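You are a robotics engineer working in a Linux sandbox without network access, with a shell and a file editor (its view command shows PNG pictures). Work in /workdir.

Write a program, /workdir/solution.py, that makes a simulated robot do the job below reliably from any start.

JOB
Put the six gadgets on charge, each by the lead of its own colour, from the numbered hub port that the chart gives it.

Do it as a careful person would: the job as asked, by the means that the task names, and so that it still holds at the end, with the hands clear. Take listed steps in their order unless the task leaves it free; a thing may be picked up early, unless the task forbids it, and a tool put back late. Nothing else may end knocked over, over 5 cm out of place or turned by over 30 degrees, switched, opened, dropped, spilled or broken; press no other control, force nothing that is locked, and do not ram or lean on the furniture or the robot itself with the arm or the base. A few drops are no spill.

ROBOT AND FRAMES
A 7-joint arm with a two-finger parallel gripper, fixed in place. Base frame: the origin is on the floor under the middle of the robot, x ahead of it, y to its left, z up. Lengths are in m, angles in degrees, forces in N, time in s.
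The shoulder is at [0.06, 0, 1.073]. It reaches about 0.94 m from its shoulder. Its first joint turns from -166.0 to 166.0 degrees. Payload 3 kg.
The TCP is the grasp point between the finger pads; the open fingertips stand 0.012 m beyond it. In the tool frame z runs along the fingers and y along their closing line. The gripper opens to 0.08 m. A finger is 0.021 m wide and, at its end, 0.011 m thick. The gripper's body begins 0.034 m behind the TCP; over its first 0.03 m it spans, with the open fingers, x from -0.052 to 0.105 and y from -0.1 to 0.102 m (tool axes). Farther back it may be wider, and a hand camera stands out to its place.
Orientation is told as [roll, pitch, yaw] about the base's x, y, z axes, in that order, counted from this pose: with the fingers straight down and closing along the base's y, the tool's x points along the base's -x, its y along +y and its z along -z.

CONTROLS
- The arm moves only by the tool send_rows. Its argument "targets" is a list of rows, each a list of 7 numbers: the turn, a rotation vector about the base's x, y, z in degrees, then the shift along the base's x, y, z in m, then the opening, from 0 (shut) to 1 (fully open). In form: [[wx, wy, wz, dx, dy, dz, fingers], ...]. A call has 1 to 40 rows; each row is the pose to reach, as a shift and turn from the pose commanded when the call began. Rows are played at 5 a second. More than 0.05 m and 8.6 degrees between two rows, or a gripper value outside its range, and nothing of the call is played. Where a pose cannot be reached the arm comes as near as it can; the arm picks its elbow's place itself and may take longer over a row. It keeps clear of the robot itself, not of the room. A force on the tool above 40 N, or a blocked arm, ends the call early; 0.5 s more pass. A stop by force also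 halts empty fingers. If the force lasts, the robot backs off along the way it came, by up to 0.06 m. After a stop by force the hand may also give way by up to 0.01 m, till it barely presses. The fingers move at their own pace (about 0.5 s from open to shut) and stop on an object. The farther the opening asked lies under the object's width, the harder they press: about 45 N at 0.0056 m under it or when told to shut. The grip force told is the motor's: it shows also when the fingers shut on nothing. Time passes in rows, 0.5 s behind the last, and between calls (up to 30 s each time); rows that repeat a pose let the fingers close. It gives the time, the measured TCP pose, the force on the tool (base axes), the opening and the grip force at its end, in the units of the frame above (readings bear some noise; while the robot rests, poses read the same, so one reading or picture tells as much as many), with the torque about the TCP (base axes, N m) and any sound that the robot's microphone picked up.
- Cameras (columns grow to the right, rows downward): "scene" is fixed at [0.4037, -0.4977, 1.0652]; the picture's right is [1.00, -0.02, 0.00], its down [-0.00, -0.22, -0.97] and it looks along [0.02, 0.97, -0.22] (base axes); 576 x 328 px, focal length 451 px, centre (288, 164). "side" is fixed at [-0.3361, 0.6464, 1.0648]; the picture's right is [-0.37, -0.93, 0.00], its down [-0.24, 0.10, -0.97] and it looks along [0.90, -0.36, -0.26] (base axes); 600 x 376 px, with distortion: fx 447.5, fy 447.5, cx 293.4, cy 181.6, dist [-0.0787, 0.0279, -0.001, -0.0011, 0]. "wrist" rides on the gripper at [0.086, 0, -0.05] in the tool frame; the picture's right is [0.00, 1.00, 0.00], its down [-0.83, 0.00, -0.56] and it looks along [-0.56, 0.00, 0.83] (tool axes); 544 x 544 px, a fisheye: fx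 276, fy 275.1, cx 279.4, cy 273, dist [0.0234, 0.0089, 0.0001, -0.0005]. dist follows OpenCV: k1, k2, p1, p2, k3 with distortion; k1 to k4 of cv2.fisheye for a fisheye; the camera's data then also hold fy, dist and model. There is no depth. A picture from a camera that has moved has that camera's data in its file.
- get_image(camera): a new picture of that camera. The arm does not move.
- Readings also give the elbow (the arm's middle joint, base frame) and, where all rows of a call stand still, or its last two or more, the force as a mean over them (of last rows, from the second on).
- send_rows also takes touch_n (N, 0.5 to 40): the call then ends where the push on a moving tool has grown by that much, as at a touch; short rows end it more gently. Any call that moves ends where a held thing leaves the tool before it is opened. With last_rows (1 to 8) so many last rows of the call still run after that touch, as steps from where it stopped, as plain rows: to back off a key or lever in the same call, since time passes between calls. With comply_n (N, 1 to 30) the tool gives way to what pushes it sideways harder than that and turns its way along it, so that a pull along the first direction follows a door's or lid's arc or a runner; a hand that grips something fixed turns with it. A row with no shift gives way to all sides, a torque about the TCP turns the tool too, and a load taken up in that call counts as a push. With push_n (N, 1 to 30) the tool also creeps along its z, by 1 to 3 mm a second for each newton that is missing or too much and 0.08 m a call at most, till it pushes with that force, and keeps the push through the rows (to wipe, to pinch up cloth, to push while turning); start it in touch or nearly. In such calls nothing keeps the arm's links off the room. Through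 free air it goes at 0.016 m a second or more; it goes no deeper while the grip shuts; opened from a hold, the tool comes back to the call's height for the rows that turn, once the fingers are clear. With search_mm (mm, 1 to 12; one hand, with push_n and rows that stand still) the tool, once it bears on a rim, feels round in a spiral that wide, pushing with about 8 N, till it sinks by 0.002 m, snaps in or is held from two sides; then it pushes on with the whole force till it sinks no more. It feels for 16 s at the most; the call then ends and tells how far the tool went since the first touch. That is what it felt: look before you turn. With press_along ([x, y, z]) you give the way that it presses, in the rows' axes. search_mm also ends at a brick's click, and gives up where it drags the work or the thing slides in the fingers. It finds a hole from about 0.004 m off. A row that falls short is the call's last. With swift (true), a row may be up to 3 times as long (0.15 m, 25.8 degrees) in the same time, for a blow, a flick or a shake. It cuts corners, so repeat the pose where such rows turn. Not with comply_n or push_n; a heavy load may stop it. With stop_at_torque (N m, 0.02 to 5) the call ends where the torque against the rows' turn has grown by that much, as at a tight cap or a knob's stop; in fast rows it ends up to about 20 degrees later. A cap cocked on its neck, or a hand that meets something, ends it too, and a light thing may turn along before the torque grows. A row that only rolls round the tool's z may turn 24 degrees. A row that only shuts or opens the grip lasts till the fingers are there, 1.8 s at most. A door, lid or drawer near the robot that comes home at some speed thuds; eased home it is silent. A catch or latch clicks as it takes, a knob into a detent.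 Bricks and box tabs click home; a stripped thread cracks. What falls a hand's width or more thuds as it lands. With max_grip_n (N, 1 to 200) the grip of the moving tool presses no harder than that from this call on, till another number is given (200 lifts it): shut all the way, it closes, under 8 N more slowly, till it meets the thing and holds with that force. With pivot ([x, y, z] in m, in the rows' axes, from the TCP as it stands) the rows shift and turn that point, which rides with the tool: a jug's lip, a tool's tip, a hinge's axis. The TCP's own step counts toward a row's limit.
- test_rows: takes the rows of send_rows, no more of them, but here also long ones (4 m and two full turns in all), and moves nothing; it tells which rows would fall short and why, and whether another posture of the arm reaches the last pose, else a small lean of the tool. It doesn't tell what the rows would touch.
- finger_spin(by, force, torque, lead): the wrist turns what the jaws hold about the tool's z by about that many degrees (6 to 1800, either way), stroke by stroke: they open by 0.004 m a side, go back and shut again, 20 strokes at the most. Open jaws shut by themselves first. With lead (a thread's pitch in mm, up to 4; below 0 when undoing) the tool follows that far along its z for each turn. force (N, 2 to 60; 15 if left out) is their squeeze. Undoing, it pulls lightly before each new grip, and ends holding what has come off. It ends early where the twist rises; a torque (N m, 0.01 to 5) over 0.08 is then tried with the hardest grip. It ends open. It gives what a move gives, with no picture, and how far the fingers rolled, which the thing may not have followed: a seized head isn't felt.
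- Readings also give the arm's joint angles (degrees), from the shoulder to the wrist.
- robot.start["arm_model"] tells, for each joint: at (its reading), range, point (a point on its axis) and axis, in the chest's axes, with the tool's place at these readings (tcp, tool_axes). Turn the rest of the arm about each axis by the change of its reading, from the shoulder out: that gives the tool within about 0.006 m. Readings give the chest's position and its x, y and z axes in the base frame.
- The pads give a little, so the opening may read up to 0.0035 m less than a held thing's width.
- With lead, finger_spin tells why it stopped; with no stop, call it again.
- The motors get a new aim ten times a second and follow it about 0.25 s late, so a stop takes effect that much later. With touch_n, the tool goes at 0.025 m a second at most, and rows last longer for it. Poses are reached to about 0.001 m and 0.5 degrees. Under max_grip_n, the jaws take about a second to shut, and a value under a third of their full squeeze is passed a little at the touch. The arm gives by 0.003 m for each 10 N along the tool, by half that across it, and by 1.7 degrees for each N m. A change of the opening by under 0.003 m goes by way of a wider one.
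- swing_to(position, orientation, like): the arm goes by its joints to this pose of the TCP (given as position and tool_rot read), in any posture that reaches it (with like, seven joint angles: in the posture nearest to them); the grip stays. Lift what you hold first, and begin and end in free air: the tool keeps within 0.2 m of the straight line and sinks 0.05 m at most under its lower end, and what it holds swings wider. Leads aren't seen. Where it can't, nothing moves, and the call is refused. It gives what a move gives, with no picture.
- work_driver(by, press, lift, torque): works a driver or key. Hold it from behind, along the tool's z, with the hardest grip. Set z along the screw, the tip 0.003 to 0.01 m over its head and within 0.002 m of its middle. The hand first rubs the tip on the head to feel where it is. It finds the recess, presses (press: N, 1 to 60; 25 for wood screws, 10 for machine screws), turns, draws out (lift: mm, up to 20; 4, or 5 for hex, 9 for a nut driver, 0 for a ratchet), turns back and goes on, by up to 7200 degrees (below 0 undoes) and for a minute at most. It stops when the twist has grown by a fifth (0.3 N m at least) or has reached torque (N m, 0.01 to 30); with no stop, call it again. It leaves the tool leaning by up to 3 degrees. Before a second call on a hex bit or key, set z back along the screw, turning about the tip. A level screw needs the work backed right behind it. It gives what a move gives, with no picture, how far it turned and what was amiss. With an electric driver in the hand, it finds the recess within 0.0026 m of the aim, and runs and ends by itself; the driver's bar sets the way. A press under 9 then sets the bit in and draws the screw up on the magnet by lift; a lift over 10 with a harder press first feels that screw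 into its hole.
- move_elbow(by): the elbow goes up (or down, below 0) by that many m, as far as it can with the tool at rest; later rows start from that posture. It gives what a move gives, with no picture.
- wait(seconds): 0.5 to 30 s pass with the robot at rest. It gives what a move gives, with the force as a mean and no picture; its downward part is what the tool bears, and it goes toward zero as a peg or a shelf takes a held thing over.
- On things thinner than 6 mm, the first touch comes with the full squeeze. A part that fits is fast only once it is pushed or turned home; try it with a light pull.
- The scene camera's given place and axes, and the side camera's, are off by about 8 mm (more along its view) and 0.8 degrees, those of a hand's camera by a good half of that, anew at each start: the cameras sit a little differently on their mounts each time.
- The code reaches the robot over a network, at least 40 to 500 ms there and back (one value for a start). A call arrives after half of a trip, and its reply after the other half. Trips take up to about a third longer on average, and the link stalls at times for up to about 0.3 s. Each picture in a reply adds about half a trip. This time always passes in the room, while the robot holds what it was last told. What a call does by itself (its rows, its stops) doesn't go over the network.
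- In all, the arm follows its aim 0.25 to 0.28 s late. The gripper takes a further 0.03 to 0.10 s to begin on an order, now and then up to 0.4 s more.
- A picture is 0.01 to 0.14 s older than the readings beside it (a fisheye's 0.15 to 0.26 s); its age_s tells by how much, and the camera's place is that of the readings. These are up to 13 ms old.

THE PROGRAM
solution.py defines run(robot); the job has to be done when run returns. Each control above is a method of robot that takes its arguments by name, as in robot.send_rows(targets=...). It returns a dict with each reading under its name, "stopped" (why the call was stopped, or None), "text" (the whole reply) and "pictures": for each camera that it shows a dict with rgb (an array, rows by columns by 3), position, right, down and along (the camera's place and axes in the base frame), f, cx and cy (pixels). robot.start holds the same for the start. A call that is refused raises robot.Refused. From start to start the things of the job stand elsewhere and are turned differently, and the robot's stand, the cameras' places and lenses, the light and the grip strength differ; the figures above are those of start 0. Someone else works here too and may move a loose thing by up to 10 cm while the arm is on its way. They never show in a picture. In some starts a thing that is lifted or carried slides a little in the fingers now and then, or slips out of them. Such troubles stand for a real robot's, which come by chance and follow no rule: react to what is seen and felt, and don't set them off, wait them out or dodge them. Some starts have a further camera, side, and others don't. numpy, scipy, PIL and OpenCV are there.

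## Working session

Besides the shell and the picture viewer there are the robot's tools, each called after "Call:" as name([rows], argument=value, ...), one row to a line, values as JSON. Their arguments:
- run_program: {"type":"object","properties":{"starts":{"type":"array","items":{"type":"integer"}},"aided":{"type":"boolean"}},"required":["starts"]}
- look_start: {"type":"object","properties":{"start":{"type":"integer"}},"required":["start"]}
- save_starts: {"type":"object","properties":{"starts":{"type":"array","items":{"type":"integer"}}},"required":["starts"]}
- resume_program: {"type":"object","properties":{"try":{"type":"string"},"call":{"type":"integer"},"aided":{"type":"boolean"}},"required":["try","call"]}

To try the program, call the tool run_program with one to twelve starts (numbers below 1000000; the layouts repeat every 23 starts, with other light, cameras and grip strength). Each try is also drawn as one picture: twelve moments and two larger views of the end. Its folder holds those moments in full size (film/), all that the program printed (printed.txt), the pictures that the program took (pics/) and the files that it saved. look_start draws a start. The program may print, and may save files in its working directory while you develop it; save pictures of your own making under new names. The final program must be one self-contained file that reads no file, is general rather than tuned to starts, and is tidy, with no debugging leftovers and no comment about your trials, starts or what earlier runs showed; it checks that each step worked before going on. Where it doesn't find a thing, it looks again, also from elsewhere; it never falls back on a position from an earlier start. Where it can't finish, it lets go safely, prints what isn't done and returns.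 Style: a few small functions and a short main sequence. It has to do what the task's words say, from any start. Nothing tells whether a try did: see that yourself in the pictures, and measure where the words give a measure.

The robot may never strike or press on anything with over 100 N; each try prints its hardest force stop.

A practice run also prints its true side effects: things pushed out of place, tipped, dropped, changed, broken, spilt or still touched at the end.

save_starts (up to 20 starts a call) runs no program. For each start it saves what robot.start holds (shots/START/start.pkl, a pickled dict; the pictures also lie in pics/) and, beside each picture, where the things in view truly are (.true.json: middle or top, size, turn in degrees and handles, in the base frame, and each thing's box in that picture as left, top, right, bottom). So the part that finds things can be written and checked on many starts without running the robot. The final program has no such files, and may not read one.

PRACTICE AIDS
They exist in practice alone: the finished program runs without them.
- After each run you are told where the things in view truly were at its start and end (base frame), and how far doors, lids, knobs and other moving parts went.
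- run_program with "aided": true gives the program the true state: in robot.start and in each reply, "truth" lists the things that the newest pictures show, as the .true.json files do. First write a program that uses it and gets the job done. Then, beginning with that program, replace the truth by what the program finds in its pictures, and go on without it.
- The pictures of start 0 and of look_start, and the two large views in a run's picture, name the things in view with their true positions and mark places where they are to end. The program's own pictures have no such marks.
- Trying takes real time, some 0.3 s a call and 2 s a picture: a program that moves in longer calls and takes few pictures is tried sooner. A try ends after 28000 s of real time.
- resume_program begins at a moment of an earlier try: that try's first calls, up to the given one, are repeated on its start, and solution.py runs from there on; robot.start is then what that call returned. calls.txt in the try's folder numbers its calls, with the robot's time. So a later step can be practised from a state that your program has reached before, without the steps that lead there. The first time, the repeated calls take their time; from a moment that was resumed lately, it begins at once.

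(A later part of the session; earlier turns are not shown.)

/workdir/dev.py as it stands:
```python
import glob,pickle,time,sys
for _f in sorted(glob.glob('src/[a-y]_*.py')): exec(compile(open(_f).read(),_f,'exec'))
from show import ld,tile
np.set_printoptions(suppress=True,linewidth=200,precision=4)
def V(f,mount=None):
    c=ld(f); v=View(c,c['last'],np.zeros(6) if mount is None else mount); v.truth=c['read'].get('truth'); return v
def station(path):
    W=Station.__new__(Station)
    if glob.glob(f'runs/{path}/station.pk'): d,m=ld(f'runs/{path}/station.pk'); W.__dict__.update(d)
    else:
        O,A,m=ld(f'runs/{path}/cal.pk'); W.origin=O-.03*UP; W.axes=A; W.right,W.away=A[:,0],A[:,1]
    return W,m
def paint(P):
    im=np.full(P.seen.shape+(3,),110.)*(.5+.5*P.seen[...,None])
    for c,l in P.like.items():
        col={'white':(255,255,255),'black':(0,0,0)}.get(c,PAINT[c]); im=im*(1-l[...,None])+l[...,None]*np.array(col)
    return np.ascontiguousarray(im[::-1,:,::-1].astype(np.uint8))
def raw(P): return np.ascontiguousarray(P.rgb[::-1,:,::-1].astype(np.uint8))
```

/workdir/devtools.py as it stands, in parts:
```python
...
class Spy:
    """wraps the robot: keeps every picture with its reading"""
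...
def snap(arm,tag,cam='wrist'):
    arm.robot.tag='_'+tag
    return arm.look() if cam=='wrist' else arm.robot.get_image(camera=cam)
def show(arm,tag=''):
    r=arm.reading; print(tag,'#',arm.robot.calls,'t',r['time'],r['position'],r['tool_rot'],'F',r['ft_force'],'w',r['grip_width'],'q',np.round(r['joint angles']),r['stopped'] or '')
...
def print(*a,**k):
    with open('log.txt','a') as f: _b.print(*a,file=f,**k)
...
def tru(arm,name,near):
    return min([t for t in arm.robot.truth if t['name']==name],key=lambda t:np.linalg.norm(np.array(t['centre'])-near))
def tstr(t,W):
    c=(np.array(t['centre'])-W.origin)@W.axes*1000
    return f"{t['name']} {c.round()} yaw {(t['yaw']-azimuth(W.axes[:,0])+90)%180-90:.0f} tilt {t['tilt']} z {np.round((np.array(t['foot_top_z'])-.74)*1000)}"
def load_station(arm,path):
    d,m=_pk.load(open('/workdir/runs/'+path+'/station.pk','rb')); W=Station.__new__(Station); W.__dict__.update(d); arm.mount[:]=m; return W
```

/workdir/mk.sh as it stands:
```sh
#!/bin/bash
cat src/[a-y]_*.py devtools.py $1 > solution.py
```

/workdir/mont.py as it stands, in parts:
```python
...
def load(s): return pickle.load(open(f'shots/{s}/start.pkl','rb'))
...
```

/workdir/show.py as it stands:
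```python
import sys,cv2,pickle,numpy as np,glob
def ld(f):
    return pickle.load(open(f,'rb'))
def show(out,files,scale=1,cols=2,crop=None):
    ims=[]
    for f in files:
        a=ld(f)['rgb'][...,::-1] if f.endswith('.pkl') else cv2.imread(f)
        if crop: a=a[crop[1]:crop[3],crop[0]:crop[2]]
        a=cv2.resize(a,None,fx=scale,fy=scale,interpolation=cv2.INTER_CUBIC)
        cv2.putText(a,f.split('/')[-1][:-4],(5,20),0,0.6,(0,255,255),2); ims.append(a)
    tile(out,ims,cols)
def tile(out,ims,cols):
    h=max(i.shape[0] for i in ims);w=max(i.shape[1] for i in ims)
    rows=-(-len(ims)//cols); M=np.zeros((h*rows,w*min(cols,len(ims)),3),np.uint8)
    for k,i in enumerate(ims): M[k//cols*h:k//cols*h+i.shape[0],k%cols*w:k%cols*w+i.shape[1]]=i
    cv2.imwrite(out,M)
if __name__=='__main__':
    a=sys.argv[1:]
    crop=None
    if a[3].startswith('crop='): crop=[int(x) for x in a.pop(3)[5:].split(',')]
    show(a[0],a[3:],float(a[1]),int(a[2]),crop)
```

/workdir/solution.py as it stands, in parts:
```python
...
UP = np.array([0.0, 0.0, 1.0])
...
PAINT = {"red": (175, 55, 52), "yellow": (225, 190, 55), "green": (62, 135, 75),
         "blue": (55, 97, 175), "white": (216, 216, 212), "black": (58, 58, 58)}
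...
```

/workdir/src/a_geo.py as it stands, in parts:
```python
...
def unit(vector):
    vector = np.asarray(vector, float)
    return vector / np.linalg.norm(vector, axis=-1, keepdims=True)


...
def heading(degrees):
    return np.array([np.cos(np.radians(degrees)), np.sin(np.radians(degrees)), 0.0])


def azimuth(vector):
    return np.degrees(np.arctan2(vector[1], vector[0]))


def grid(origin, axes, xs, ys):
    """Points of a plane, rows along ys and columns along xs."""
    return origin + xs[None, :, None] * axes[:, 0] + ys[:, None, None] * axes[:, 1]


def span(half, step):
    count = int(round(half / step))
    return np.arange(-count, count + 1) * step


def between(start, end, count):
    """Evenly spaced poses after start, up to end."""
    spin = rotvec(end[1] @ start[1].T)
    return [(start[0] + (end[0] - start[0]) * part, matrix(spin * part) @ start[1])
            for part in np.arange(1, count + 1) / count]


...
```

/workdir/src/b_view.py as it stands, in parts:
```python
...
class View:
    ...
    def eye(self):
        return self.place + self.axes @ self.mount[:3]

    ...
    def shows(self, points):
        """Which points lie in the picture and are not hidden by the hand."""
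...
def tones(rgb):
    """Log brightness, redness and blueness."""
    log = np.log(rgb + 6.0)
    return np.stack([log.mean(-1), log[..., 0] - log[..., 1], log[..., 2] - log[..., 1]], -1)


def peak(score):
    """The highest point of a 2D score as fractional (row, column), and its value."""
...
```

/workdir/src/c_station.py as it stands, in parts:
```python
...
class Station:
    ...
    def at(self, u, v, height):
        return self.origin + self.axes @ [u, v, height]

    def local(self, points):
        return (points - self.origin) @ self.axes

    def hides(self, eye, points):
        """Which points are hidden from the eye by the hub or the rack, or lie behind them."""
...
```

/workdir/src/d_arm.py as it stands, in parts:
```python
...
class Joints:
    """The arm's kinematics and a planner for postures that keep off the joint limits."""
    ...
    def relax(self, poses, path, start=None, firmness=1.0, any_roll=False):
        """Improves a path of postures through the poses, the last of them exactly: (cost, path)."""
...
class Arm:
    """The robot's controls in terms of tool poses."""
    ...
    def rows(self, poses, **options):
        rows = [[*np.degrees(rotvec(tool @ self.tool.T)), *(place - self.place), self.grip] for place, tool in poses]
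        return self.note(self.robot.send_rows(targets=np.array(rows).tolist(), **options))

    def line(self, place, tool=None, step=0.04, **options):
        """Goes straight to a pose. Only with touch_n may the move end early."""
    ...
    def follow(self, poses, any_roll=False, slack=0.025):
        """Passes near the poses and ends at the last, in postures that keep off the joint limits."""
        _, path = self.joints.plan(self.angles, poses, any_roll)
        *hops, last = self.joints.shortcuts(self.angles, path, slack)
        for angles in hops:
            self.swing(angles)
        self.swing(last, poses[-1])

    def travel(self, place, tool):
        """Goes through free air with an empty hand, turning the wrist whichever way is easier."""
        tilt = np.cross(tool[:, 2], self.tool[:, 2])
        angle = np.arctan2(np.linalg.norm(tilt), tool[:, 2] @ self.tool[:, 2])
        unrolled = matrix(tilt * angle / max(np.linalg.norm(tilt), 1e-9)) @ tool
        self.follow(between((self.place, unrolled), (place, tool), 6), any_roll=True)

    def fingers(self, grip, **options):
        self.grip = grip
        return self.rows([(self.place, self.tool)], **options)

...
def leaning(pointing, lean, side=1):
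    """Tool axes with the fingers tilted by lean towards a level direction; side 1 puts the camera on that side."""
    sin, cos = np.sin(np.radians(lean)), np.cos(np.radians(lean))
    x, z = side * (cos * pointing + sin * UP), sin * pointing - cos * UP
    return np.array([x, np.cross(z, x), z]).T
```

```bash
cd /workdir && cat > t2.py <<'EOF'
import os; os.environ['OPENBLAS_NUM_THREADS']='1'
exec(open('dev.py').read())
st=0
S=ld(f'shots/{st}/start.pkl'); J=Joints(S); W,m=station(f'009_start{st}'); v=W.away
rng=np.random.default_rng(0)
for u,vv,a in [(0,-.08,0),(-.1,-.08,0),(0,-.2,0),(.1,-.2,-20)]:
    pose=(W.at(u,vv,.0165),leaning(heading(azimuth(v)+a),45)); R=[]
    for k in range(150):
        q=rng.uniform(J.low*.8,J.high*.8); q[0]=45+rng.uniform(-60,60); q[1]=40;q[3]=120
        for _ in range(2): c,p=J.relax([pose],[q]); q=p[0]
        if all(np.abs(q-o).max()>10 for _,o in R): R.append((c,q))
    print(u,vv,a)
    for c,q in sorted(R,key=lambda e:e[0])[:4]: print('  ',round(c,1),q.round())
EOF
python3 t2.py
```

```text
0 -0.08 0
   99.6 [ 146.  -75. -119.  129. -153.   39.  -92.]
   244.6 [ -38.   81.   63.  130. -153.   42.  -99.]
   284.4 [ -31.   71.   59.  128. -154.   37.  -87.]
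   285.6 [-150.  -46. -168.  137.    1.  -45. -191.]
-0.1 -0.08 0
   37.5 [126.  71. -58. 126. 154.  31.  92.]
   123.3 [-115.  -35.  169.  122. -167.   21.    0.]
   312.5 [ 148.  110.  -65.  131.  150.   50. -223.]
   709.4 [ 15.  60.  46. 131.  34. -52. 128.]
0 -0.2 0
   19.6 [ -61.   88.   57.  150. -163.   49. -108.]
   24.8 [ -53.   77.   58.  149. -164.   45.  -95.]
   144.0 [ 116.  -92. -123.  151. -163.   50. -114.]
   347.6 [-120.  -25.  165.  146. -179.   35.    5.]
0.1 -0.2 -20
   108.6 [126.  83. -58. 147. 162.  46. 103.]
   220.4 [-58. -77. 121. 146. 162.  43.  96.]
   301.8 [ 147.  112.  -51.  149.  162.   55. -222.]
   303.1 [ -32. -112.  130.  149.  162.   55. -221.]
```

```bash
cd /workdir && cat > exp.py <<'EOF'
def run(robot):
    arm=Arm(Spy(robot)); arm.grip=.4
    W=load_station(arm,{21:'010_start21',6:'010_start6'}[START]); v=W.away; W.origin[2]=.74; col={21:'yellow',6:'green'}[START]
    snap(arm,'a')
    port=W.ports[W.chart[col]]; pu=W.local(port)[0]
    cands=[t for t in arm.robot.truth if t['name']=='gadget plug']; [print(tstr(t,W)) for t in cands]
    t=tru(arm,'gadget plug',W.at(pu-.05,-.16,0)); print('->',tstr(t,W),t)
    d=heading(t['yaw']+90) if START==21 else heading(t.get('heading',t['yaw'])); d*=-np.sign(d@v); c=np.array(t['centre']); tcp=c-d*.004; tcp[2]=.753
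    if START==6: return
    R=leaning(d,0)
    arm.travel(tcp+.10*UP,R); arm.grip=.28; arm.line(tcp+.03*UP,R); snap(arm,'pre')
    arm.line(tcp+.008*UP,R,step=.012); arm.line(tcp,R,step=.0012,touch_n=3); show(arm,'down')
    arm.fingers(0); show(arm,'shut'); print(tstr(tru(arm,'gadget plug',c),W))
    h=arm.place[2]-.74
    arm.line(arm.place+.03*UP,step=.015)
    spot=W.at(-.10,-.235,h); d=unit((spot-port)*[1,1,0]); R=leaning(d,0)
    arm.line(spot+.03*UP,R,step=.02); show(arm,'pulled'); snap(arm,'pulled','scene')
    arm.line(spot+.002*UP,R,step=.01); arm.fingers(.3); arm.line(spot+.12*UP); snap(arm,'staged'); snap(arm,'staged','scene')
    t=tru(arm,'gadget plug',spot); print('staged',tstr(t,W))
    d=heading(t['yaw']+90); d*=-np.sign(d@v); c=np.array(t['centre']); tcp=c+d*(0.015-0.007-0.017); tcp[2]=.7565
    R=leaning(d,45)
    arm.travel(tcp+.10*UP,R); arm.grip=.3; arm.line(tcp+.04*UP,R); snap(arm,'pre')
    arm.line(tcp+.008*UP,R,step=.012); arm.line(tcp-.003*UP,R,step=.0012,touch_n=2); show(arm,'down'); low=arm.place.copy()
    arm.line(low+.002*UP,R); arm.fingers(0,max_grip_n=6); show(arm,'light'); print(tstr(tru(arm,'gadget plug',c),W))
    arm.line(low+.0005*UP,R,step=.001); show(arm,'flat')
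    arm.fingers(0,max_grip_n=200); show(arm,'shut'); snap(arm,'held'); print(tstr(tru(arm,'gadget plug',c),W),arm.reading['finger_force'])
    off=arm.place[2]-.744
    hole=W.sockets[col].copy(); hole[2]+=.0012; R2=leaning(v,45,-1)
    goal=hole-off*v+(.024+.008)*UP; g=W.local(goal); h=W.local(arm.place)
    arm.line(arm.place+.03*UP,step=.015)
    mid=(W.at((h[0]+g[0])/2,-.10,g[2]+.02),leaning(v,0,-1))
    arm.follow(between((arm.place,arm.tool),mid,4)+between(mid,(goal+.03*UP,R2),5)); show(arm,'over'); snap(arm,'over','scene')
    arm.line(goal,R2,step=.015); snap(arm,'above'); print(tstr(tru(arm,'gadget plug',hole),W),W.local(arm.place),W.local(hole),off)
    for du,dv in [(0,-3),(0,3),(0,-2),(0,2),(0,-1),(0,1),(-2,0),(2,0),(-1,0),(1,0),(0,0)]:
        p=goal+W.axes@[du,dv,0]/1000
        arm.line(p,R2,step=.005); p0=W.local(arm.place)
        arm.line(p-.020*UP,R2,step=.002,touch_n=6); r=arm.reading
        print((du,dv),'#',arm.robot.calls,(p0*1000).round(1),(W.local(arm.place)*1000).round(1),r.get('heard'),r['ft_force'],tstr(tru(arm,'gadget plug',hole),W),(r['stopped'] or '')[:60])
        arm.line(arm.place*[1,1,0]+goal*UP,R2,step=.005)
    snap(arm,'after')
    arm.line(goal,R2,step=.005);arm.line(goal-.020*UP,R2,step=.002,touch_n=4)
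    arm.rows([(arm.place,arm.tool)]*3,push_n=12,search_mm=4,press_along=[0,0,-1]); show(arm,'search'); print(W.local(arm.place),arm.reading.get('heard'),arm.reading.get('the tool went since the first touch'));print(tstr(tru(arm,'gadget plug',hole),W))
    arm.fingers(.3); show(arm,'open')
    arm.line(arm.place-.05*arm.tool[:,2]+.02*UP,step=.02); snap(arm,'back','scene')
    arm.travel(W.at(0,-.1,.25),leaning(v,30)); snap(arm,'end'); snap(arm,'end','scene')
    print(tstr(tru(arm,'gadget plug',hole),W),tstr(tru(arm,'hub plug',hole),W))
EOF
./mk.sh exp.py; tail -5 runs/010_start21/calls.txt
```

```text
42 64.3 s swing_to
43 66.8 s swing_to
44 68.5 s swing_to
45 68.8 s get_image
46 69.0 s get_image
```

Call:
resume_program(try="010_start21", call=44, aided=true)

```text
start 21: the program ran to its end; ended at 189 s after 74 calls; force stops 0; side effects: none; picture: runs/012_start21/film.png
truly, at the start (base frame, m): charging lead middle [0.547, 0.274, 0.742]; hub plug middle [0.576, 0.378, 0.744], turned -29.0 degrees; gadget plug middle [0.621, 0.352, 0.744], turned -29.0 degrees; charging lead middle [0.293, 0.537, 0.742]; hub plug middle [0.368, 0.616, 0.744], turned -57.0 degrees; gadget plug middle [0.395, 0.572, 0.744], turned -57.0 degrees; charging lead middle [0.605, 0.064, 0.74]; hub plug middle [0.636, 0.167, 0.744], turned -31.0 degrees; gadget plug middle [0.681, 0.14, 0.744], turned -31.0 degrees; charging lead middle [0.37, 0.428, 0.742]; hub plug middle [0.432, 0.516, 0.744], turned -49.0 degrees; gadget plug middle [0.466, 0.476, 0.744], turned -49.0 degrees; charging lead middle [0.481, 0.359, 0.742]; hub plug middle [0.507, 0.464, 0.744], turned -28.0 degrees; gadget plug middle [0.552, 0.439, 0.744], turned -28.0 degrees; charging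 lead middle [0.623, 0.202, 0.742]
truly, at the end (base frame, m): charging lead middle [0.547, 0.274, 0.742]; hub plug middle [0.576, 0.378, 0.744], turned -29.0 degrees; gadget plug middle [0.621, 0.352, 0.744], turned -29.0 degrees; charging lead middle [0.293, 0.537, 0.742]; hub plug middle [0.368, 0.616, 0.744], turned -57.0 degrees; gadget plug middle [0.395, 0.572, 0.744], turned -57.0 degrees; charging lead middle [0.605, 0.064, 0.74]; hub plug middle [0.636, 0.167, 0.744], turned -31.0 degrees; gadget plug middle [0.681, 0.14, 0.744], turned -31.0 degrees; charging lead middle [0.66, 0.537, 0.821]; hub plug middle [0.609, 0.487, 0.779], turned 134.0 degrees; charging lead middle [0.479, 0.361, 0.742]; hub plug middle [0.507, 0.465, 0.744], turned -34.0 degrees; gadget plug middle [0.552, 0.439, 0.744], turned -28.0 degrees; charging lead middle [0.623, 0.202, 0.742]; hub plug middle [0.678, 0.293, 0.744], turned -41.0 degrees
```

```bash
cd /workdir && cut -c1-260 runs/012_start21/log.txt; ls runs/012_start21; python3 show.py v/a.png 0.9 3 runs/012_start21/0{02,03,04,05,06,07,08,11,12}*.pkl
```

```text
gadget plug [ 76. -88.   4.] yaw 16 tilt 90 z [0. 8.]
gadget plug [-240.  -93.    4.] yaw -12 tilt 90 z [0. 8.]
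gadget plug [ 268. -196.    4.] yaw 14 tilt 90 z [0. 8.]
gadget plug [ -82. -157.    5.] yaw 4 tilt 83 z [-1. 11.]
gadget plug [-35. -76.   4.] yaw 17 tilt 90 z [0. 8.]
-> gadget plug [ -82. -157.    5.] yaw 4 tilt 83 z [-1. 11.] {'name': 'gadget plug', 'centre': [0.461, 0.415, 0.745], 'size': [0.013, 0.008, 0.03], 'yaw': -41.0, 'tilt': 83, 'foot_top_z': [0.739, 0.751]}
down # 6 t 89.1 [0.4629, 0.4189, 0.7559] [0.3, 0.2, 49.0] F [0.3, -0.2, 0.8] w 0.0218 q [ 54.  37.  -7. 118.  11.  26. -11.] stopped in row 6: the force on the tool changed by as much as was asked; the commanded pose now lies on the row's line, as far along as
shut # 7 t 90.1 [0.4629, 0.4188, 0.7559] [0.3, 0.2, 49.0] F [0.1, -0.5, 0.0] w 0.0118 q [ 54.  37.  -7. 118.  11.  26. -11.] 
gadget plug [ -83. -157.    5.] yaw 4 tilt 85 z [ 0. 11.]
pulled # 9 t 93.0 [0.3931, 0.373, 0.7862] [0.0, -0.2, 28.7] F [0.4, 1.0, 0.1] w 0.0118 q [ 62.  25. -12. 136.  14.  20.   9.] 
staged gadget plug [ -98. -240.    7.] yaw -15 tilt 89 z [ 0. 15.]
down # 20 t 105.1 [0.3989, 0.3715, 0.7559] [0.0, 44.9, 29.6] F [-0.1, 0.2, 1.5] w 0.0237 q [47. 47. -4. 97. 12. 80.  7.] stopped in row 10: the force on the tool changed by as much as was asked; the commanded pose now lies on the row's line, as far along as th
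light # 22 t 107.5 [0.3988, 0.3718, 0.7579] [-0.4, 45.3, 29.8] F [0.5, 0.0, 0.0] w 0.0078 q [47. 48. -4. 96. 12. 81.  7.] 
gadget plug [ -97. -240.    7.] yaw -55 tilt 89 z [ 0. 13.]
flat # 23 t 108.5 [0.399, 0.3719, 0.7575] [0.0, 45.0, 30.1] F [-0.7, 0.3, 2.6] w 0.0078 q [47. 47. -3. 96. 12. 81.  7.] 
shut # 24 t 109.3 [0.3991, 0.3718, 0.7575] [0.0, 45.0, 30.1] F [-0.7, 0.2, 2.7] w 0.0078 q [47. 47. -3. 96. 12. 81.  7.] 
gadget plug [ -97. -239.    6.] yaw -56 tilt 90 z [ 0. 13.] 8.4
over # 28 t 114.8 [0.703, 0.4667, 0.9102] [-0.1, -45.0, 45.2] F [0.3, -1.2, -0.4] w 0.0078 q [ 22.  46.  16.  96.  -4.  -5. -12.] 
gadget plug [ 52.  64. 132.] yaw -90 tilt 1 z [117. 147.] [0.053  0.0521 0.1414] [0.0527 0.0646 0.1083] 0.013499999999999956
(0, -3) # 33 [ 52.5  48.3 140. ] [ 51.4  47.4 131. ] None [0.1, 0.4, 0.7] gadget plug [ 51.  60. 123.] yaw -90 tilt 1 z [108. 138.] stopped in row 8: the force on the tool changed by as much a
(0, 3) # 36 [ 51.7  53.7 141. ] [ 52.9  54.9 131.1] None [-0.7, -0.7, 1.6] gadget plug [ 53.  67. 123.] yaw -90 tilt 1 z [108. 138.] stopped in row 9: the force on the tool changed by as much a
(0, -2) # 39 [ 52.3  49.1 140.5] [ 52.7  49.6 131. ] None [-0.5, -1.0, 2.0] gadget plug [ 53.  62. 123.] yaw -90 tilt 1 z [108. 138.] stopped in row 9: the force on the tool changed by as much a
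(0, 2) # 42 [ 53.9  52.7 140.5] [ 52.4  53.2 130.9] None [-0.5, -1.3, 1.1] gadget plug [ 52.  65. 123.] yaw -90 tilt 1 z [108. 138.] stopped in row 9: the force on the tool changed by as much a
(0, -1) # 45 [ 53.8  50.3 140.5] [ 52.5  50.4 130.9] None [-0.4, -0.2, 1.2] gadget plug [ 52.  62. 123.] yaw -90 tilt 1 z [108. 138.] stopped in row 9: the force on the tool changed by as much a
(0, 1) # 48 [ 52.4  52.7 139.9] [ 52.5  52.6 131.1] None [-0.6, -0.1, 0.7] gadget plug [ 52.  65. 123.] yaw -90 tilt 1 z [108. 138.] stopped in row 8: the force on the tool changed by as much a
(-2, 0) # 51 [ 50.9  51.  140.6] [ 49.6  50.8 131. ] None [-0.6, -0.4, 0.9] gadget plug [ 50.  64. 123.] yaw -90 tilt 1 z [108. 138.] stopped in row 8: the force on the tool changed by as much a
(2, 0) # 54 [ 54.4  51.6 141.5] [ 55.4  51.  130.9] None [-0.7, -0.7, 0.9] gadget plug [ 55.  64. 123.] yaw -90 tilt 1 z [108. 138.] stopped in row 10: the force on the tool changed by as much 
(-1, 0) # 57 [ 51.5  50.8 140.2] [ 52.2  51.4 131.1] None [0.0, -0.3, 1.7] gadget plug [ 52.  64. 123.] yaw -90 tilt 1 z [108. 138.] stopped in row 8: the force on the tool changed by as much a
(1, 0) # 60 [ 53.   51.3 140. ] [ 54.   51.5 131. ] None [-0.2, -0.7, 1.3] gadget plug [ 54.  64. 123.] yaw -90 tilt 1 z [108. 138.] stopped in row 8: the force on the tool changed by as much a
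(0, 0) # 63 [ 53.4  51.9 141. ] [ 52.   50.6 131.1] None [0.0, -0.4, 1.5] gadget plug [ 52.  63. 123.] yaw -90 tilt 1 z [108. 138.] stopped in row 9: the force on the tool changed by as much a
search # 68 t 180.9 [0.7051, 0.4647, 0.8643] [0.1, -46.2, 46.0] F [-0.5, 0.1, 2.2] w 0.0078 q [ 20.  52.  17.  94.  -6.  -9. -14.] stopped in row 3: it sank and bears again, or is held from two sides; the commanded pose is now the measured one
[0.0555 0.0509 0.1243] None [0.0022, -0.0025, -0.0064]
gadget plug [ 55.  64. 123.] yaw -89 tilt 11 z [107. 138.]
open # 69 t 181.9 [0.7052, 0.4645, 0.8638] [0.1, -46.2, 46.0] F [0.0, 0.6, -0.3] w 0.0236 q [ 20.  52.  17.  94.  -6.  -9. -14.] 
gadget plug [ 76. -88.   4.] yaw 16 tilt 90 z [0. 8.] hub plug [-28.  -1.  39.] yaw -1 tilt 3 z [22. 56.]
000_a.pkl
001_pre.pkl
002_pulled.pkl
003_staged.pkl
004_staged.pkl
005_pre.pkl
006_held.pkl
007_over.pkl
008_above.pkl
009_after.pkl
010_back.pkl
011_end.pkl
012_end.pkl
calls.txt
film
film.png
log.txt
pics
printed.txt
solution.py
```

View /workdir/v/a.png

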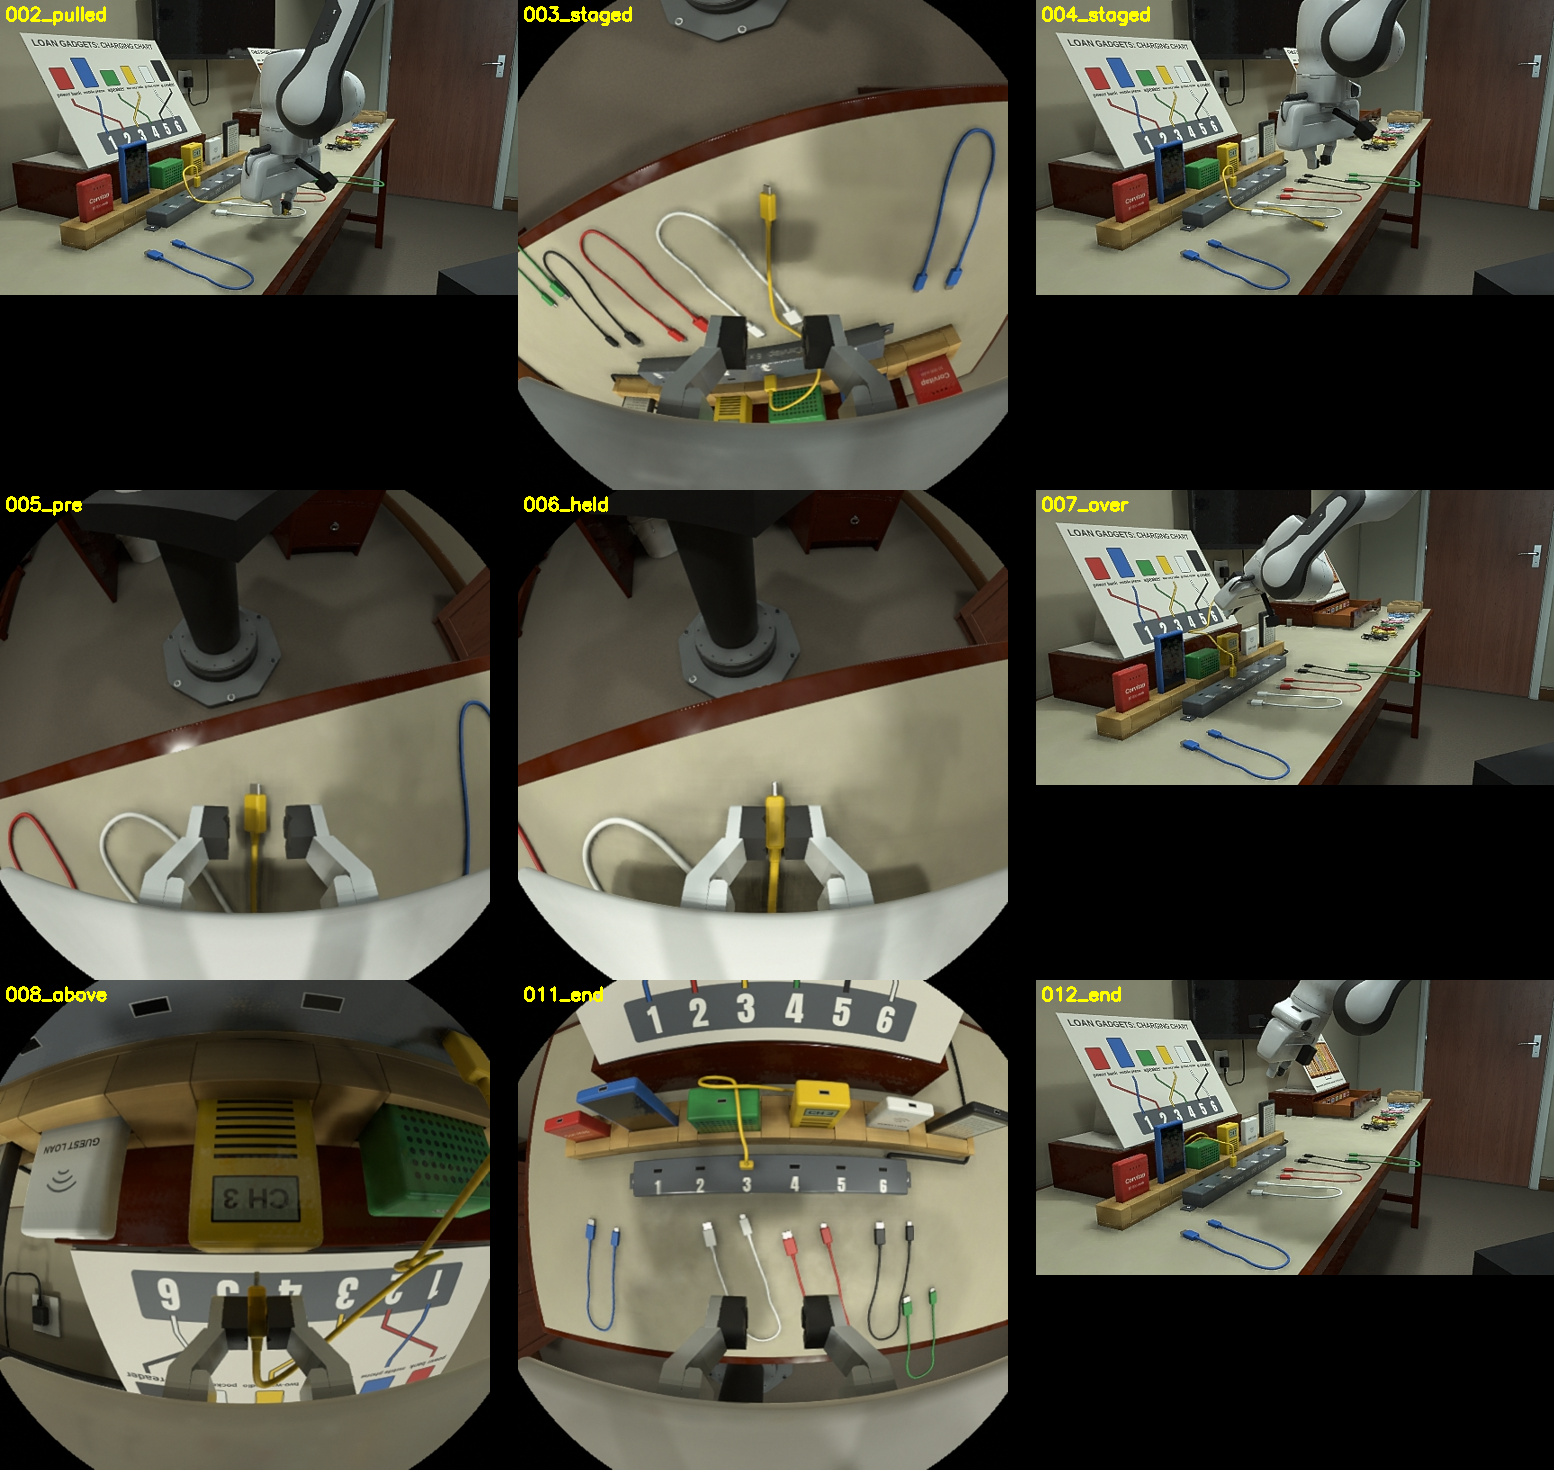

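```bash
cd /workdir && cat > src/e_plugs.py <<'EOF'
# ---------------------------------------------------------------- leads and plugs

def likeness(tone, colour):
    """0 to 1: how much a tone, taken against the table's, is that of a lead."""
    light, red, blue = tone[..., 0], tone[..., 1], tone[..., 2]
    neutral = np.clip(3 - np.hypot(red + 0.03, blue - 0.12) / 0.12, 0, 1)
    if colour == "black":
        return np.clip((-light - 0.3) / 0.45, 0, 1) * neutral
    if colour == "white":
        return np.clip((blue - red - 0.03) / 0.08, 0, 1) * np.clip((light + 0.2) / 0.25, 0, 1) * neutral
    hue = (tones(np.array(PAINT[colour], float)) - tones(np.array(TABLE_PAINT, float)))[1:]
    along, across = red * hue[0] + blue * hue[1], np.abs(red * hue[1] - blue * hue[0])
    return np.clip((along - across) / (hue @ hue) * 2 - 0.25, 0, 1).astype(np.float32)


def plug_pattern(width, length, step):
    """Weights that add up to 1 over a plug's body with its cable behind it and nothing round it."""
    x, y = np.meshgrid(span(0.028, step), np.abs(span(0.017, step)))
    half, end = width / 2, length / 2
    parts = [((np.abs(x) < end) & (y < half - 0.002), 0.3),
             ((np.abs(x) < end) & (y < half) & (y >= half - 0.002), 0.35),
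             ((np.abs(np.abs(x) - end + 0.0015) < 0.0015) & (y < half), 0.15),
             ((x < -end) & (x > -end - 0.012) & (y < 0.002), 0.2),
             ((np.abs(x) < end) & (y >= half) & (y < half + 0.003), -0.5),
             ((x > end) & (x < end + 0.003) & (y < half + 0.002), -0.1),
             ((x > end + 0.011) & (y < 0.004), -0.3),
             ((x < -end) & (x > -end - 0.012) & (y > 0.004) & (y < half + 0.003), -0.3)]
    return sum(zone * weight / zone.sum() for zone, weight in parts).astype(np.float32)


class Plug:
    """The middle of a plug's body, the level way it points, its width as seen and how well it matched."""

    def __init__(self, middle, pointing, width, score):
        self.middle, self.pointing, self.width, self.score = middle, pointing, width, score


class Patch:
    """A view laid flat on the table round middle, with how much each point looks like each lead."""

    def __init__(self, view, station, middle, reach, step):
        self.axes, self.step, self.eye = station.axes, step, view.eye()
        self.points = grid(np.append(middle[:2], station.origin[2] + 0.004), self.axes,
                           span(reach[0], step), span(reach[1], step))
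        self.seen = view.shows(self.points) & ~station.hides(self.eye, self.points)
        rgb = view.sample(self.points)
        ground = self.seen & (station.local(self.points)[..., 1] > TABLE_FRONT)
        plain = np.where(ground[..., None], rgb, np.median(rgb[ground], 0) if ground.any() else 0)
        self.tone = tones(rgb) - tones(cv2.medianBlur(plain.astype(np.uint8), int(0.045 / step) | 1).astype(np.float32))
        self.like = {colour: likeness(self.tone, colour) * (ground if colour in ("black", "white", "red") else self.seen)
                     for colour in PAINT}
        self.rgb=rgb

    def sample(self, image, points):
        at = ((points - self.points[0, 0]) @ self.axes / self.step).astype(np.float32)
        return cv2.remap(image.astype(np.float32), at[..., 0], at[..., 1], cv2.INTER_LINEAR)

    def match(self, colour, middle, bearings, widths, reach, step):
        """The plug that fits best round middle."""
        patterns, best = [plug_pattern(width, 0.025, step) for width in widths], Plug(middle, UP, 0, -1)
        for bearing in bearings:
            axes = np.array([heading(bearing), heading(bearing + 90)]).T
            shown = self.sample(self.like[colour], grid(middle, axes, span(0.028 + reach, step), span(0.017 + reach, step)))
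            for width, pattern in zip(widths, patterns):
                scores = cv2.matchTemplate(shown, pattern, cv2.TM_CCORR)
                if scores.max() > best.score:
                    at, score = peak(scores)
                    best = Plug(middle + axes @ (at[::-1] * step - reach), axes[:, 0], width, score)
        return best

    def plugs(self, colour):
        """The plugs of a colour, clearest first."""
        size = int(0.009 / self.step) | 1
        bulk = cv2.GaussianBlur(cv2.blur(self.like[colour], (size, size)), (0, 0), 0.003 / self.step)
        tops = np.argwhere((bulk == ndimage.maximum_filter(bulk, 2 * size)) & (bulk > 0.35))
        found = []
        for top in sorted(map(tuple, tops), key=lambda top: -bulk[top])[:8]:
            plug = self.match(colour, self.points[top], range(0, 360, 10), (0.009, 0.013, 0.017, 0.021), 0.008, 0.001)
            plug = self.match(colour, plug.middle, azimuth(plug.pointing) + span(8, 2),
                              np.clip(plug.width + span(0.003, 0.001), 0.007, 0.026), 0.002, 0.0005)
            slant = (plug.middle - self.eye) @ np.cross(UP, plug.pointing) / (self.eye - plug.middle)[2]
            plug.width -= 0.006 * abs(slant)
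            found.append(plug)
        found.sort(key=lambda plug: -plug.score)
        return [plug for k, plug in enumerate(found) if plug.score > 0.3
                and all(np.linalg.norm(plug.middle - other.middle) > 0.012 for other in found[:k])]
EOF
cat > t2.py <<'EOF'
import os; os.environ['OPENBLAS_NUM_THREADS']='1'
exec(open('dev.py').read())
import json
def draw(P,im,p,col):
    f=lambda q:(int(round(((q-P.points[0,0])@P.axes)[0]/P.step)),im.shape[0]-1-int(round(((q-P.points[0,0])@P.axes)[1]/P.step)))
    cv2.line(im,f(p.middle),f(p.middle+.025*p.pointing),(255,0,255),1)
    cv2.putText(im,f'{p.score*100:.0f}/{p.width*1000:.0f}',f(p.middle+.03*p.pointing-.015*P.axes[:,0]),0,.33,(255,255,0),1)
if __name__=='__main__':
  ims=[]
  for st in [0,3,6,20,21,22]:
    W,m=station(f'009_start{st}'); T=json.load(open(f'shots/{st}/pics/000_scene.true.json'))['things']
    T=[t for t in T if 'plug' in t['name']]
    for k in (1,8,9):
        v=V(f'runs/009_start{st}/00{k}_c.pkl',m); t0=time.time()
        P=Patch(v,W,W.at(0,-.14,0),(.4,.17),.001); im=paint(P); out=[]
        for c in PAINT:
            for p in P.plugs(c):
                draw(P,im,p,c)
                t=min(T,key=lambda t:np.linalg.norm(t['centre']-p.middle)); d=heading(t['yaw']+90); d*=np.sign(d@W.away)
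                e=p.middle-(t['centre']-d*(.0045 if 'hub' in t['name'] else .0035))
                if np.linalg.norm(e)<.015: out.append(f"{c[:3]}{t['name'][0]} {p.score:.2f} w{p.width*1000:.0f} e{e@d*1000:.0f},{e@np.cross(UP,d)*1000:.0f} a{(azimuth(p.pointing)-azimuth(d)+180)%360-180:.0f}")
                else: out.append(f"{c[:3]}? {p.score:.2f} w{p.width*1000:.0f}")
        print(st,k,f'{time.time()-t0:.1f}s',' | '.join(out))
        if k in(1,8): ims.append(im)
  tile('v/a.png',ims,2)
EOF
python3 t2.py
```

```text
0 1 5.0s redh 0.76 w14 e-0,-2 a-1 | redg 0.73 w10 e-0,-1 a-1 | red? 0.60 w5 | red? 0.50 w5 | yelg 0.71 w11 e-1,-1 a0 | yel? 0.68 w7 | yelh 0.67 w14 e-0,-1 a0 | greh 0.76 w13 e1,-1 a-2 | greg 0.71 w10 e1,-1 a-4 | blug 0.66 w10 e-0,-1 a1 | bluh 0.58 w12 e-0,-1 a1 | whig 0.84 w13 e2,-1 a2 | whih 0.83 w15 e1,-1 a2 | whi? 0.40 w17 | whi? 0.38 w9 | whi? 0.37 w8 | whih 0.35 w6 e10,5 a135 | whi? 0.34 w8 | whi? 0.32 w5 | bla? 0.74 w12 | bla? 0.73 w14 | bla? 0.52 w4
0 8 6.7s redh 0.73 w14 e-0,-2 a-1 | redg 0.70 w10 e-1,-1 a-3 | red? 0.67 w2 | red? 0.54 w0 | red? 0.52 w1 | yelh 0.85 w17 e0,-0 a2 | yelg 0.82 w13 e-0,-0 a0 | yel? 0.70 w7 | yel? 0.66 w6 | yel? 0.61 w7 | yel? 0.53 w7 | yel? 0.50 w7 | yel? 0.50 w6 | bluh 0.78 w14 e0,-1 a1 | blug 0.75 w11 e-1,-1 a1 | whih 0.83 w15 e2,-2 a0 | whig 0.83 w10 e2,-2 a0 | whi? 0.42 w8 | whi? 0.40 w10 | whi? 0.37 w7 | whi? 0.35 w7 | whi? 0.34 w8 | whi? 0.31 w8 | bla? 0.72 w0 | bla? 0.71 w11 | bla? 0.70 w-1 | bla? 0.53 w0 | bla? 0.44 w5
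0 9 4.1s redh 0.83 w14 e1,-1 a1 | redg 0.83 w12 e1,-1 a1 | yelg 0.69 w10 e-0,-1 a4 | yelh 0.56 w-0 e0,-4 a-146 | yel? 0.44 w0 | greh 0.84 w15 e1,-1 a0 | greg 0.79 w11 e0,-1 a-2 | whig 0.83 w10 e1,1 a4 | whih 0.78 w14 e1,1 a4 | whi? 0.73 w1 | whi? 0.63 w1 | whi? 0.61 w1 | whi? 0.58 w1 | whi? 0.34 w6 | whi? 0.33 w7 | bla? 0.83 w13 | bla? 0.74 w15 | bla? 0.46 w5 | bla? 0.32 w6
3 1 5.0s redg 0.72 w11 e-0,0 a0 | redh 0.53 w14 e-0,-0 a0 | yelh 0.66 w14 e-1,-0 a2 | yel? 0.60 w6 | yelg 0.59 w12 e-1,0 a2 | yel? 0.52 w9 | greh 0.73 w13 e1,0 a-2 | greg 0.67 w9 e1,-0 a-2 | bluh 0.73 w13 e1,1 a2 | blug 0.73 w11 e0,0 a2 | blu? 0.51 w4 | whig 0.86 w14 e2,0 a1 | whih 0.85 w16 e1,1 a1 | whi? 0.68 w7 | whi? 0.43 w8 | whi? 0.40 w8 | whi? 0.38 w9 | whi? 0.36 w8 | whih 0.33 w6 e10,8 a138 | bla? 0.70 w12 | bla? 0.70 w15 | bla? 0.52 w4
3 8 5.7s redg 0.67 w10 e-1,0 a-2 | redh 0.47 w8 e-1,-0 a148 | yelh 0.79 w16 e-0,-0 a0 | yelg 0.75 w12 e-1,1 a0 | yel? 0.63 w4 | yel? 0.62 w4 | yel? 0.57 w4 | blug 0.78 w12 e-0,-0 a0 | bluh 0.76 w14 e0,0 a0 | blu? 0.56 w7 | blu? 0.38 w5 | whih 0.84 w14 e1,-1 a-1 | whig 0.83 w10 e2,-2 a-1 | whi? 0.41 w10 | whi? 0.36 w8 | whi? 0.36 w9 | whi? 0.36 w12 | whi? 0.35 w7 | whi? 0.34 w14 | bla? 0.81 w15 | bla? 0.70 w0 | bla? 0.70 w0 | bla? 0.63 w0 | bla? 0.60 w1 | bla? 0.60 w-1 | bla? 0.36 w9 | bla? 0.34 w10
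3 9 4.4s redg 0.76 w10 e0,1 a2 | redh 0.52 w13 e0,0 a4 | redh 0.52 w3 e-12,-4 a-10 | yelg 0.64 w10 e-1,-0 a4 | yelh 0.41 w4 e14,-4 a22 | greh 0.84 w15 e1,1 a0 | greg 0.81 w12 e1,0 a-2 | whig 0.84 w10 e2,2 a3 | whih 0.82 w13 e1,3 a3 | whi? 0.73 w2 | whi? 0.67 w2 | whi? 0.67 w2 | whi? 0.54 w11 | whi? 0.41 w16 | whi? 0.36 w9 | bla? 0.74 w16 | bla? 0.64 w6 | bla? 0.63 w12 | bla? 0.40 w11 | bla? 0.34 w7
6 1 5.5s redh 0.82 w15 e-1,1 a0 | redg 0.77 w11 e-0,1 a0 | red? 0.61 w5 | yel? 0.80 w5 | yel? 0.75 w5 | yelg 0.75 w12 e-1,1 a0 | yelh 0.73 w14 e-1,0 a0 | yel? 0.43 w5 | greh 0.74 w13 e-1,1 a-4 | greg 0.72 w10 e-1,1 a-4 | blug 0.76 w11 e1,1 a1 | bluh 0.73 w14 e1,1 a3 | whih 0.81 w15 e0,1 a3 | whi? 0.55 w5 | whig 0.47 w13 e0,0 a1 | whi? 0.31 w7 | whi? 0.31 w7 | whi? 0.30 w5 | bla? 0.82 w12 | bla? 0.82 w16 | bla? 0.61 w5 | bla? 0.57 w4
6 8 6.3s redh 0.81 w15 e-1,1 a-2 | redg 0.76 w11 e-1,1 a-2 | red? 0.62 w1 | red? 0.52 w2 | red? 0.51 w0 | red? 0.48 w1 | yel? 0.82 w6 | yel? 0.80 w7 | yelh 0.74 w16 e-1,1 a0 | yelg 0.64 w12 e-1,1 a0 | yel? 0.49 w7 | blug 0.86 w12 e1,1 a1 | bluh 0.84 w15 e1,1 a1 | whih 0.82 w15 e0,-0 a-1 | whig 0.81 w10 e1,-1 a-1 | whi? 0.52 w14 | whi? 0.44 w7 | whi? 0.43 w8 | whi? 0.39 w15 | whi? 0.36 w9 | bla? 0.81 w18 | bla? 0.81 w1 | bla? 0.80 w-1 | bla? 0.72 w-1 | bla? 0.67 w1 | bla? 0.38 w5 | bla? 0.35 w10
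6 9 4.7s redg 0.84 w11 e0,1 a0 | redh 0.84 w14 e-0,1 a2 | red? 0.58 w5 | red? 0.50 w4 | yel? 0.70 w4 | yelg 0.67 w9 e-1,2 a4 | greh 0.86 w15 e-1,1 a-2 | greg 0.81 w12 e-1,0 a-2 | gre? 0.50 w4 | whi? 0.58 w0 | whig 0.52 w9 e0,2 a7 | whi? 0.47 w-0 | whih 0.47 w13 e-1,3 a7 | whi? 0.46 w8 | whi? 0.33 w7 | whi? 0.31 w7 | bla? 0.78 w15 | bla? 0.78 w13 | bla? 0.66 w5 | bla? 0.51 w10 | bla? 0.36 w5
20 1 5.5s redh 0.77 w15 e1,1 a-1 | redg 0.74 w11 e0,1 a-1 | yelh 0.75 w14 e1,0 a1 | yelg 0.74 w11 e0,-0 a1 | yel? 0.66 w5 | yel? 0.56 w6 | yel? 0.42 w5 | yel? 0.40 w5 | greh 0.68 w13 e0,1 a-3 | greg 0.65 w10 e-1,2 a-3 | gre? 0.54 w3 | blug 0.63 w10 e0,1 a2 | bluh 0.61 w12 e2,2 a2 | whig 0.84 w14 e2,1 a0 | whih 0.82 w16 e1,1 a0 | whi? 0.72 w6 | whi? 0.39 w9 | whi? 0.38 w10 | whi? 0.35 w6 | whi? 0.33 w7 | whi? 0.32 w5 | bla? 0.79 w12 | bla? 0.78 w16 | bla? 0.62 w4 | bla? 0.56 w5 | bla? 0.54 w4
20 8 4.8s redh 0.73 w15 e1,1 a-1 | redg 0.67 w9 e0,1 a-3 | red? 0.53 w2 | yelg 0.77 w12 e0,-0 a-1 | yelh 0.74 w16 e1,0 a-1 | yel? 0.68 w7 | blug 0.80 w11 e1,1 a0 | bluh 0.79 w14 e2,1 a2 | whig 0.84 w10 e2,-1 a-2 | whih 0.83 w15 e2,-0 a-2 | whi? 0.59 w10 | whi? 0.43 w9 | whi? 0.38 w8 | whi? 0.34 w11 | whi? 0.31 w6 | bla? 0.82 w15 | bla? 0.70 w-0 | bla? 0.58 w-0 | bla? 0.36 w7 | bla? 0.35 w9
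20 9 4.8s redh 0.80 w14 e1,1 a1 | redg 0.79 w12 e1,1 a1 | yelg 0.73 w11 e1,0 a3 | yel? 0.49 w-0 | yel? 0.44 w1 | greg 0.74 w11 e-1,1 a-1 | greh 0.70 w15 e0,1 a-1 | gre? 0.55 w5 | whig 0.82 w11 e2,3 a4 | whih 0.77 w12 e2,3 a4 | whi? 0.71 w1 | whi? 0.64 w2 | whi? 0.37 w11 | whi? 0.35 w6 | whi? 0.34 w10 | whi? 0.32 w6 | bla? 0.87 w15 | bla? 0.84 w13 | bla? 0.62 w6 | bla? 0.58 w7 | bla? 0.39 w10 | bla? 0.33 w6
21 1 6.2s redh 0.78 w15 e1,0 a-1 | redg 0.76 w11 e0,0 a-1 | yelg 0.72 w12 e0,0 a1 | yelh 0.69 w14 e1,-0 a1 | yel? 0.47 w7 | greg 0.71 w10 e-0,1 a-3 | greh 0.61 w14 e0,0 a-1 | gre? 0.60 w3 | blug 0.69 w10 e0,0 a1 | bluh 0.62 w14 e0,1 a3 | whig 0.84 w13 e2,-0 a0 | whih 0.81 w16 e2,1 a2 | whi? 0.42 w13 | whi? 0.40 w11 | whi? 0.37 w9 | whi? 0.36 w6 | whi? 0.33 w7 | whi? 0.32 w9 | bla? 0.84 w15 | bla? 0.83 w12 | bla? 0.68 w4 | bla? 0.59 w4 | bla? 0.58 w3 | bla? 0.55 w3 | bla? 0.53 w3
21 8 4.7s redh 0.76 w15 e1,0 a-3 | redg 0.71 w10 e0,0 a-3 | yelh 0.86 w16 e1,0 a-1 | yelg 0.83 w13 e1,1 a-1 | yel? 0.61 w7 | yel? 0.57 w5 | yel? 0.56 w7 | yel? 0.45 w6 | bluh 0.81 w15 e0,1 a1 | blug 0.80 w12 e1,0 a1 | whih 0.84 w14 e2,-0 a-2 | whig 0.81 w10 e2,-1 a-2 | whi? 0.40 w14 | whi? 0.32 w7 | whi? 0.32 w5 | whi? 0.31 w6 | bla? 0.60 w6 | bla? 0.40 w11 | bla? 0.38 w8
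21 9 4.8s redh 0.83 w14 e2,-0 a1 | redg 0.83 w12 e2,-0 a1 | yelg 0.70 w13 e1,-1 a5 | yel? 0.48 w-0 | yel? 0.47 w0 | yel? 0.39 w-0 | greh 0.67 w16 e1,-0 a1 | greg 0.58 w12 e1,-0 a-1 | whig 0.84 w10 e3,1 a4 | whih 0.83 w12 e3,2 a2 | whi? 0.64 w2 | whi? 0.54 w2 | whi? 0.53 w3 | whi? 0.37 w9 | whi? 0.31 w5 | bla? 0.88 w16 | bla? 0.86 w12 | bla? 0.61 w6 | bla? 0.47 w6 | bla? 0.43 w10 | bla? 0.36 w9
22 1 5.7s redh 0.80 w15 e0,-0 a-1 | redg 0.76 w11 e0,-0 a-1 | yelh 0.69 w15 e-0,-1 a2 | yel? 0.68 w6 | yelg 0.58 w12 e-0,-2 a2 | yel? 0.51 w6 | yel? 0.44 w5 | yel? 0.32 w8 | yel? 0.31 w10 | greg 0.67 w13 e-1,-2 a-3 | greh 0.51 w14 e-1,-1 a-1 | blug 0.73 w11 e0,-0 a1 | bluh 0.72 w14 e1,0 a1 | whig 0.82 w13 e1,-1 a0 | whih 0.81 w14 e1,-1 a2 | whi? 0.74 w5 | whi? 0.36 w7 | whi? 0.36 w8 | whih 0.36 w8 e10,7 a133 | whi? 0.34 w6 | whi? 0.34 w9 | bla? 0.80 w12 | bla? 0.79 w15 | bla? 0.71 w3 | bla? 0.65 w3 | bla? 0.64 w5 | bla? 0.63 w4 | bla? 0.62 w3 | blah 0.47 w4 e-9,4 a-19
22 8 4.3s redh 0.77 w15 e0,-1 a-3 | redg 0.76 w10 e1,-1 a-3 | red? 0.52 w2 | yelh 0.80 w16 e-1,-1 a0 | yelg 0.60 w12 e-1,-1 a0 | greh 0.41 w-1 e11,4 a-15 | bluh 0.81 w16 e1,0 a1 | blug 0.80 w11 e1,-0 a1 | blu? 0.59 w4 | blu? 0.50 w2 | whih 0.82 w14 e1,-2 a0 | whig 0.81 w10 e3,-2 a-2 | whi? 0.36 w7 | whi? 0.36 w8 | whi? 0.35 w8 | bla? 0.70 w13 | bla? 0.40 w11
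22 9 5.8s redg 0.81 w12 e1,-0 a-1 | redh 0.78 w15 e0,0 a1 | red? 0.61 w4 | yel? 0.67 w0 | yelh 0.64 w13 e-0,-2 a0 | yelg 0.63 w11 e-7,-2 a2 | yel? 0.62 w2 | yel? 0.45 w0 | greg 0.76 w12 e0,-1 a-1 | greh 0.62 w7 e-1,-4 a-11 | gre? 0.51 w5 | whi? 0.78 w-0 | whig 0.78 w10 e1,1 a4 | whih 0.75 w14 e0,1 a4 | whi? 0.60 w5 | whi? 0.36 w7 | whi? 0.35 w7 | whi? 0.32 w8 | bla? 0.87 w16 | bla? 0.84 w12 | bla? 0.64 w6 | bla? 0.63 w5 | bla? 0.55 w6 | bla? 0.55 w6 | bla? 0.54 w6 | bla? 0.38 w9
```

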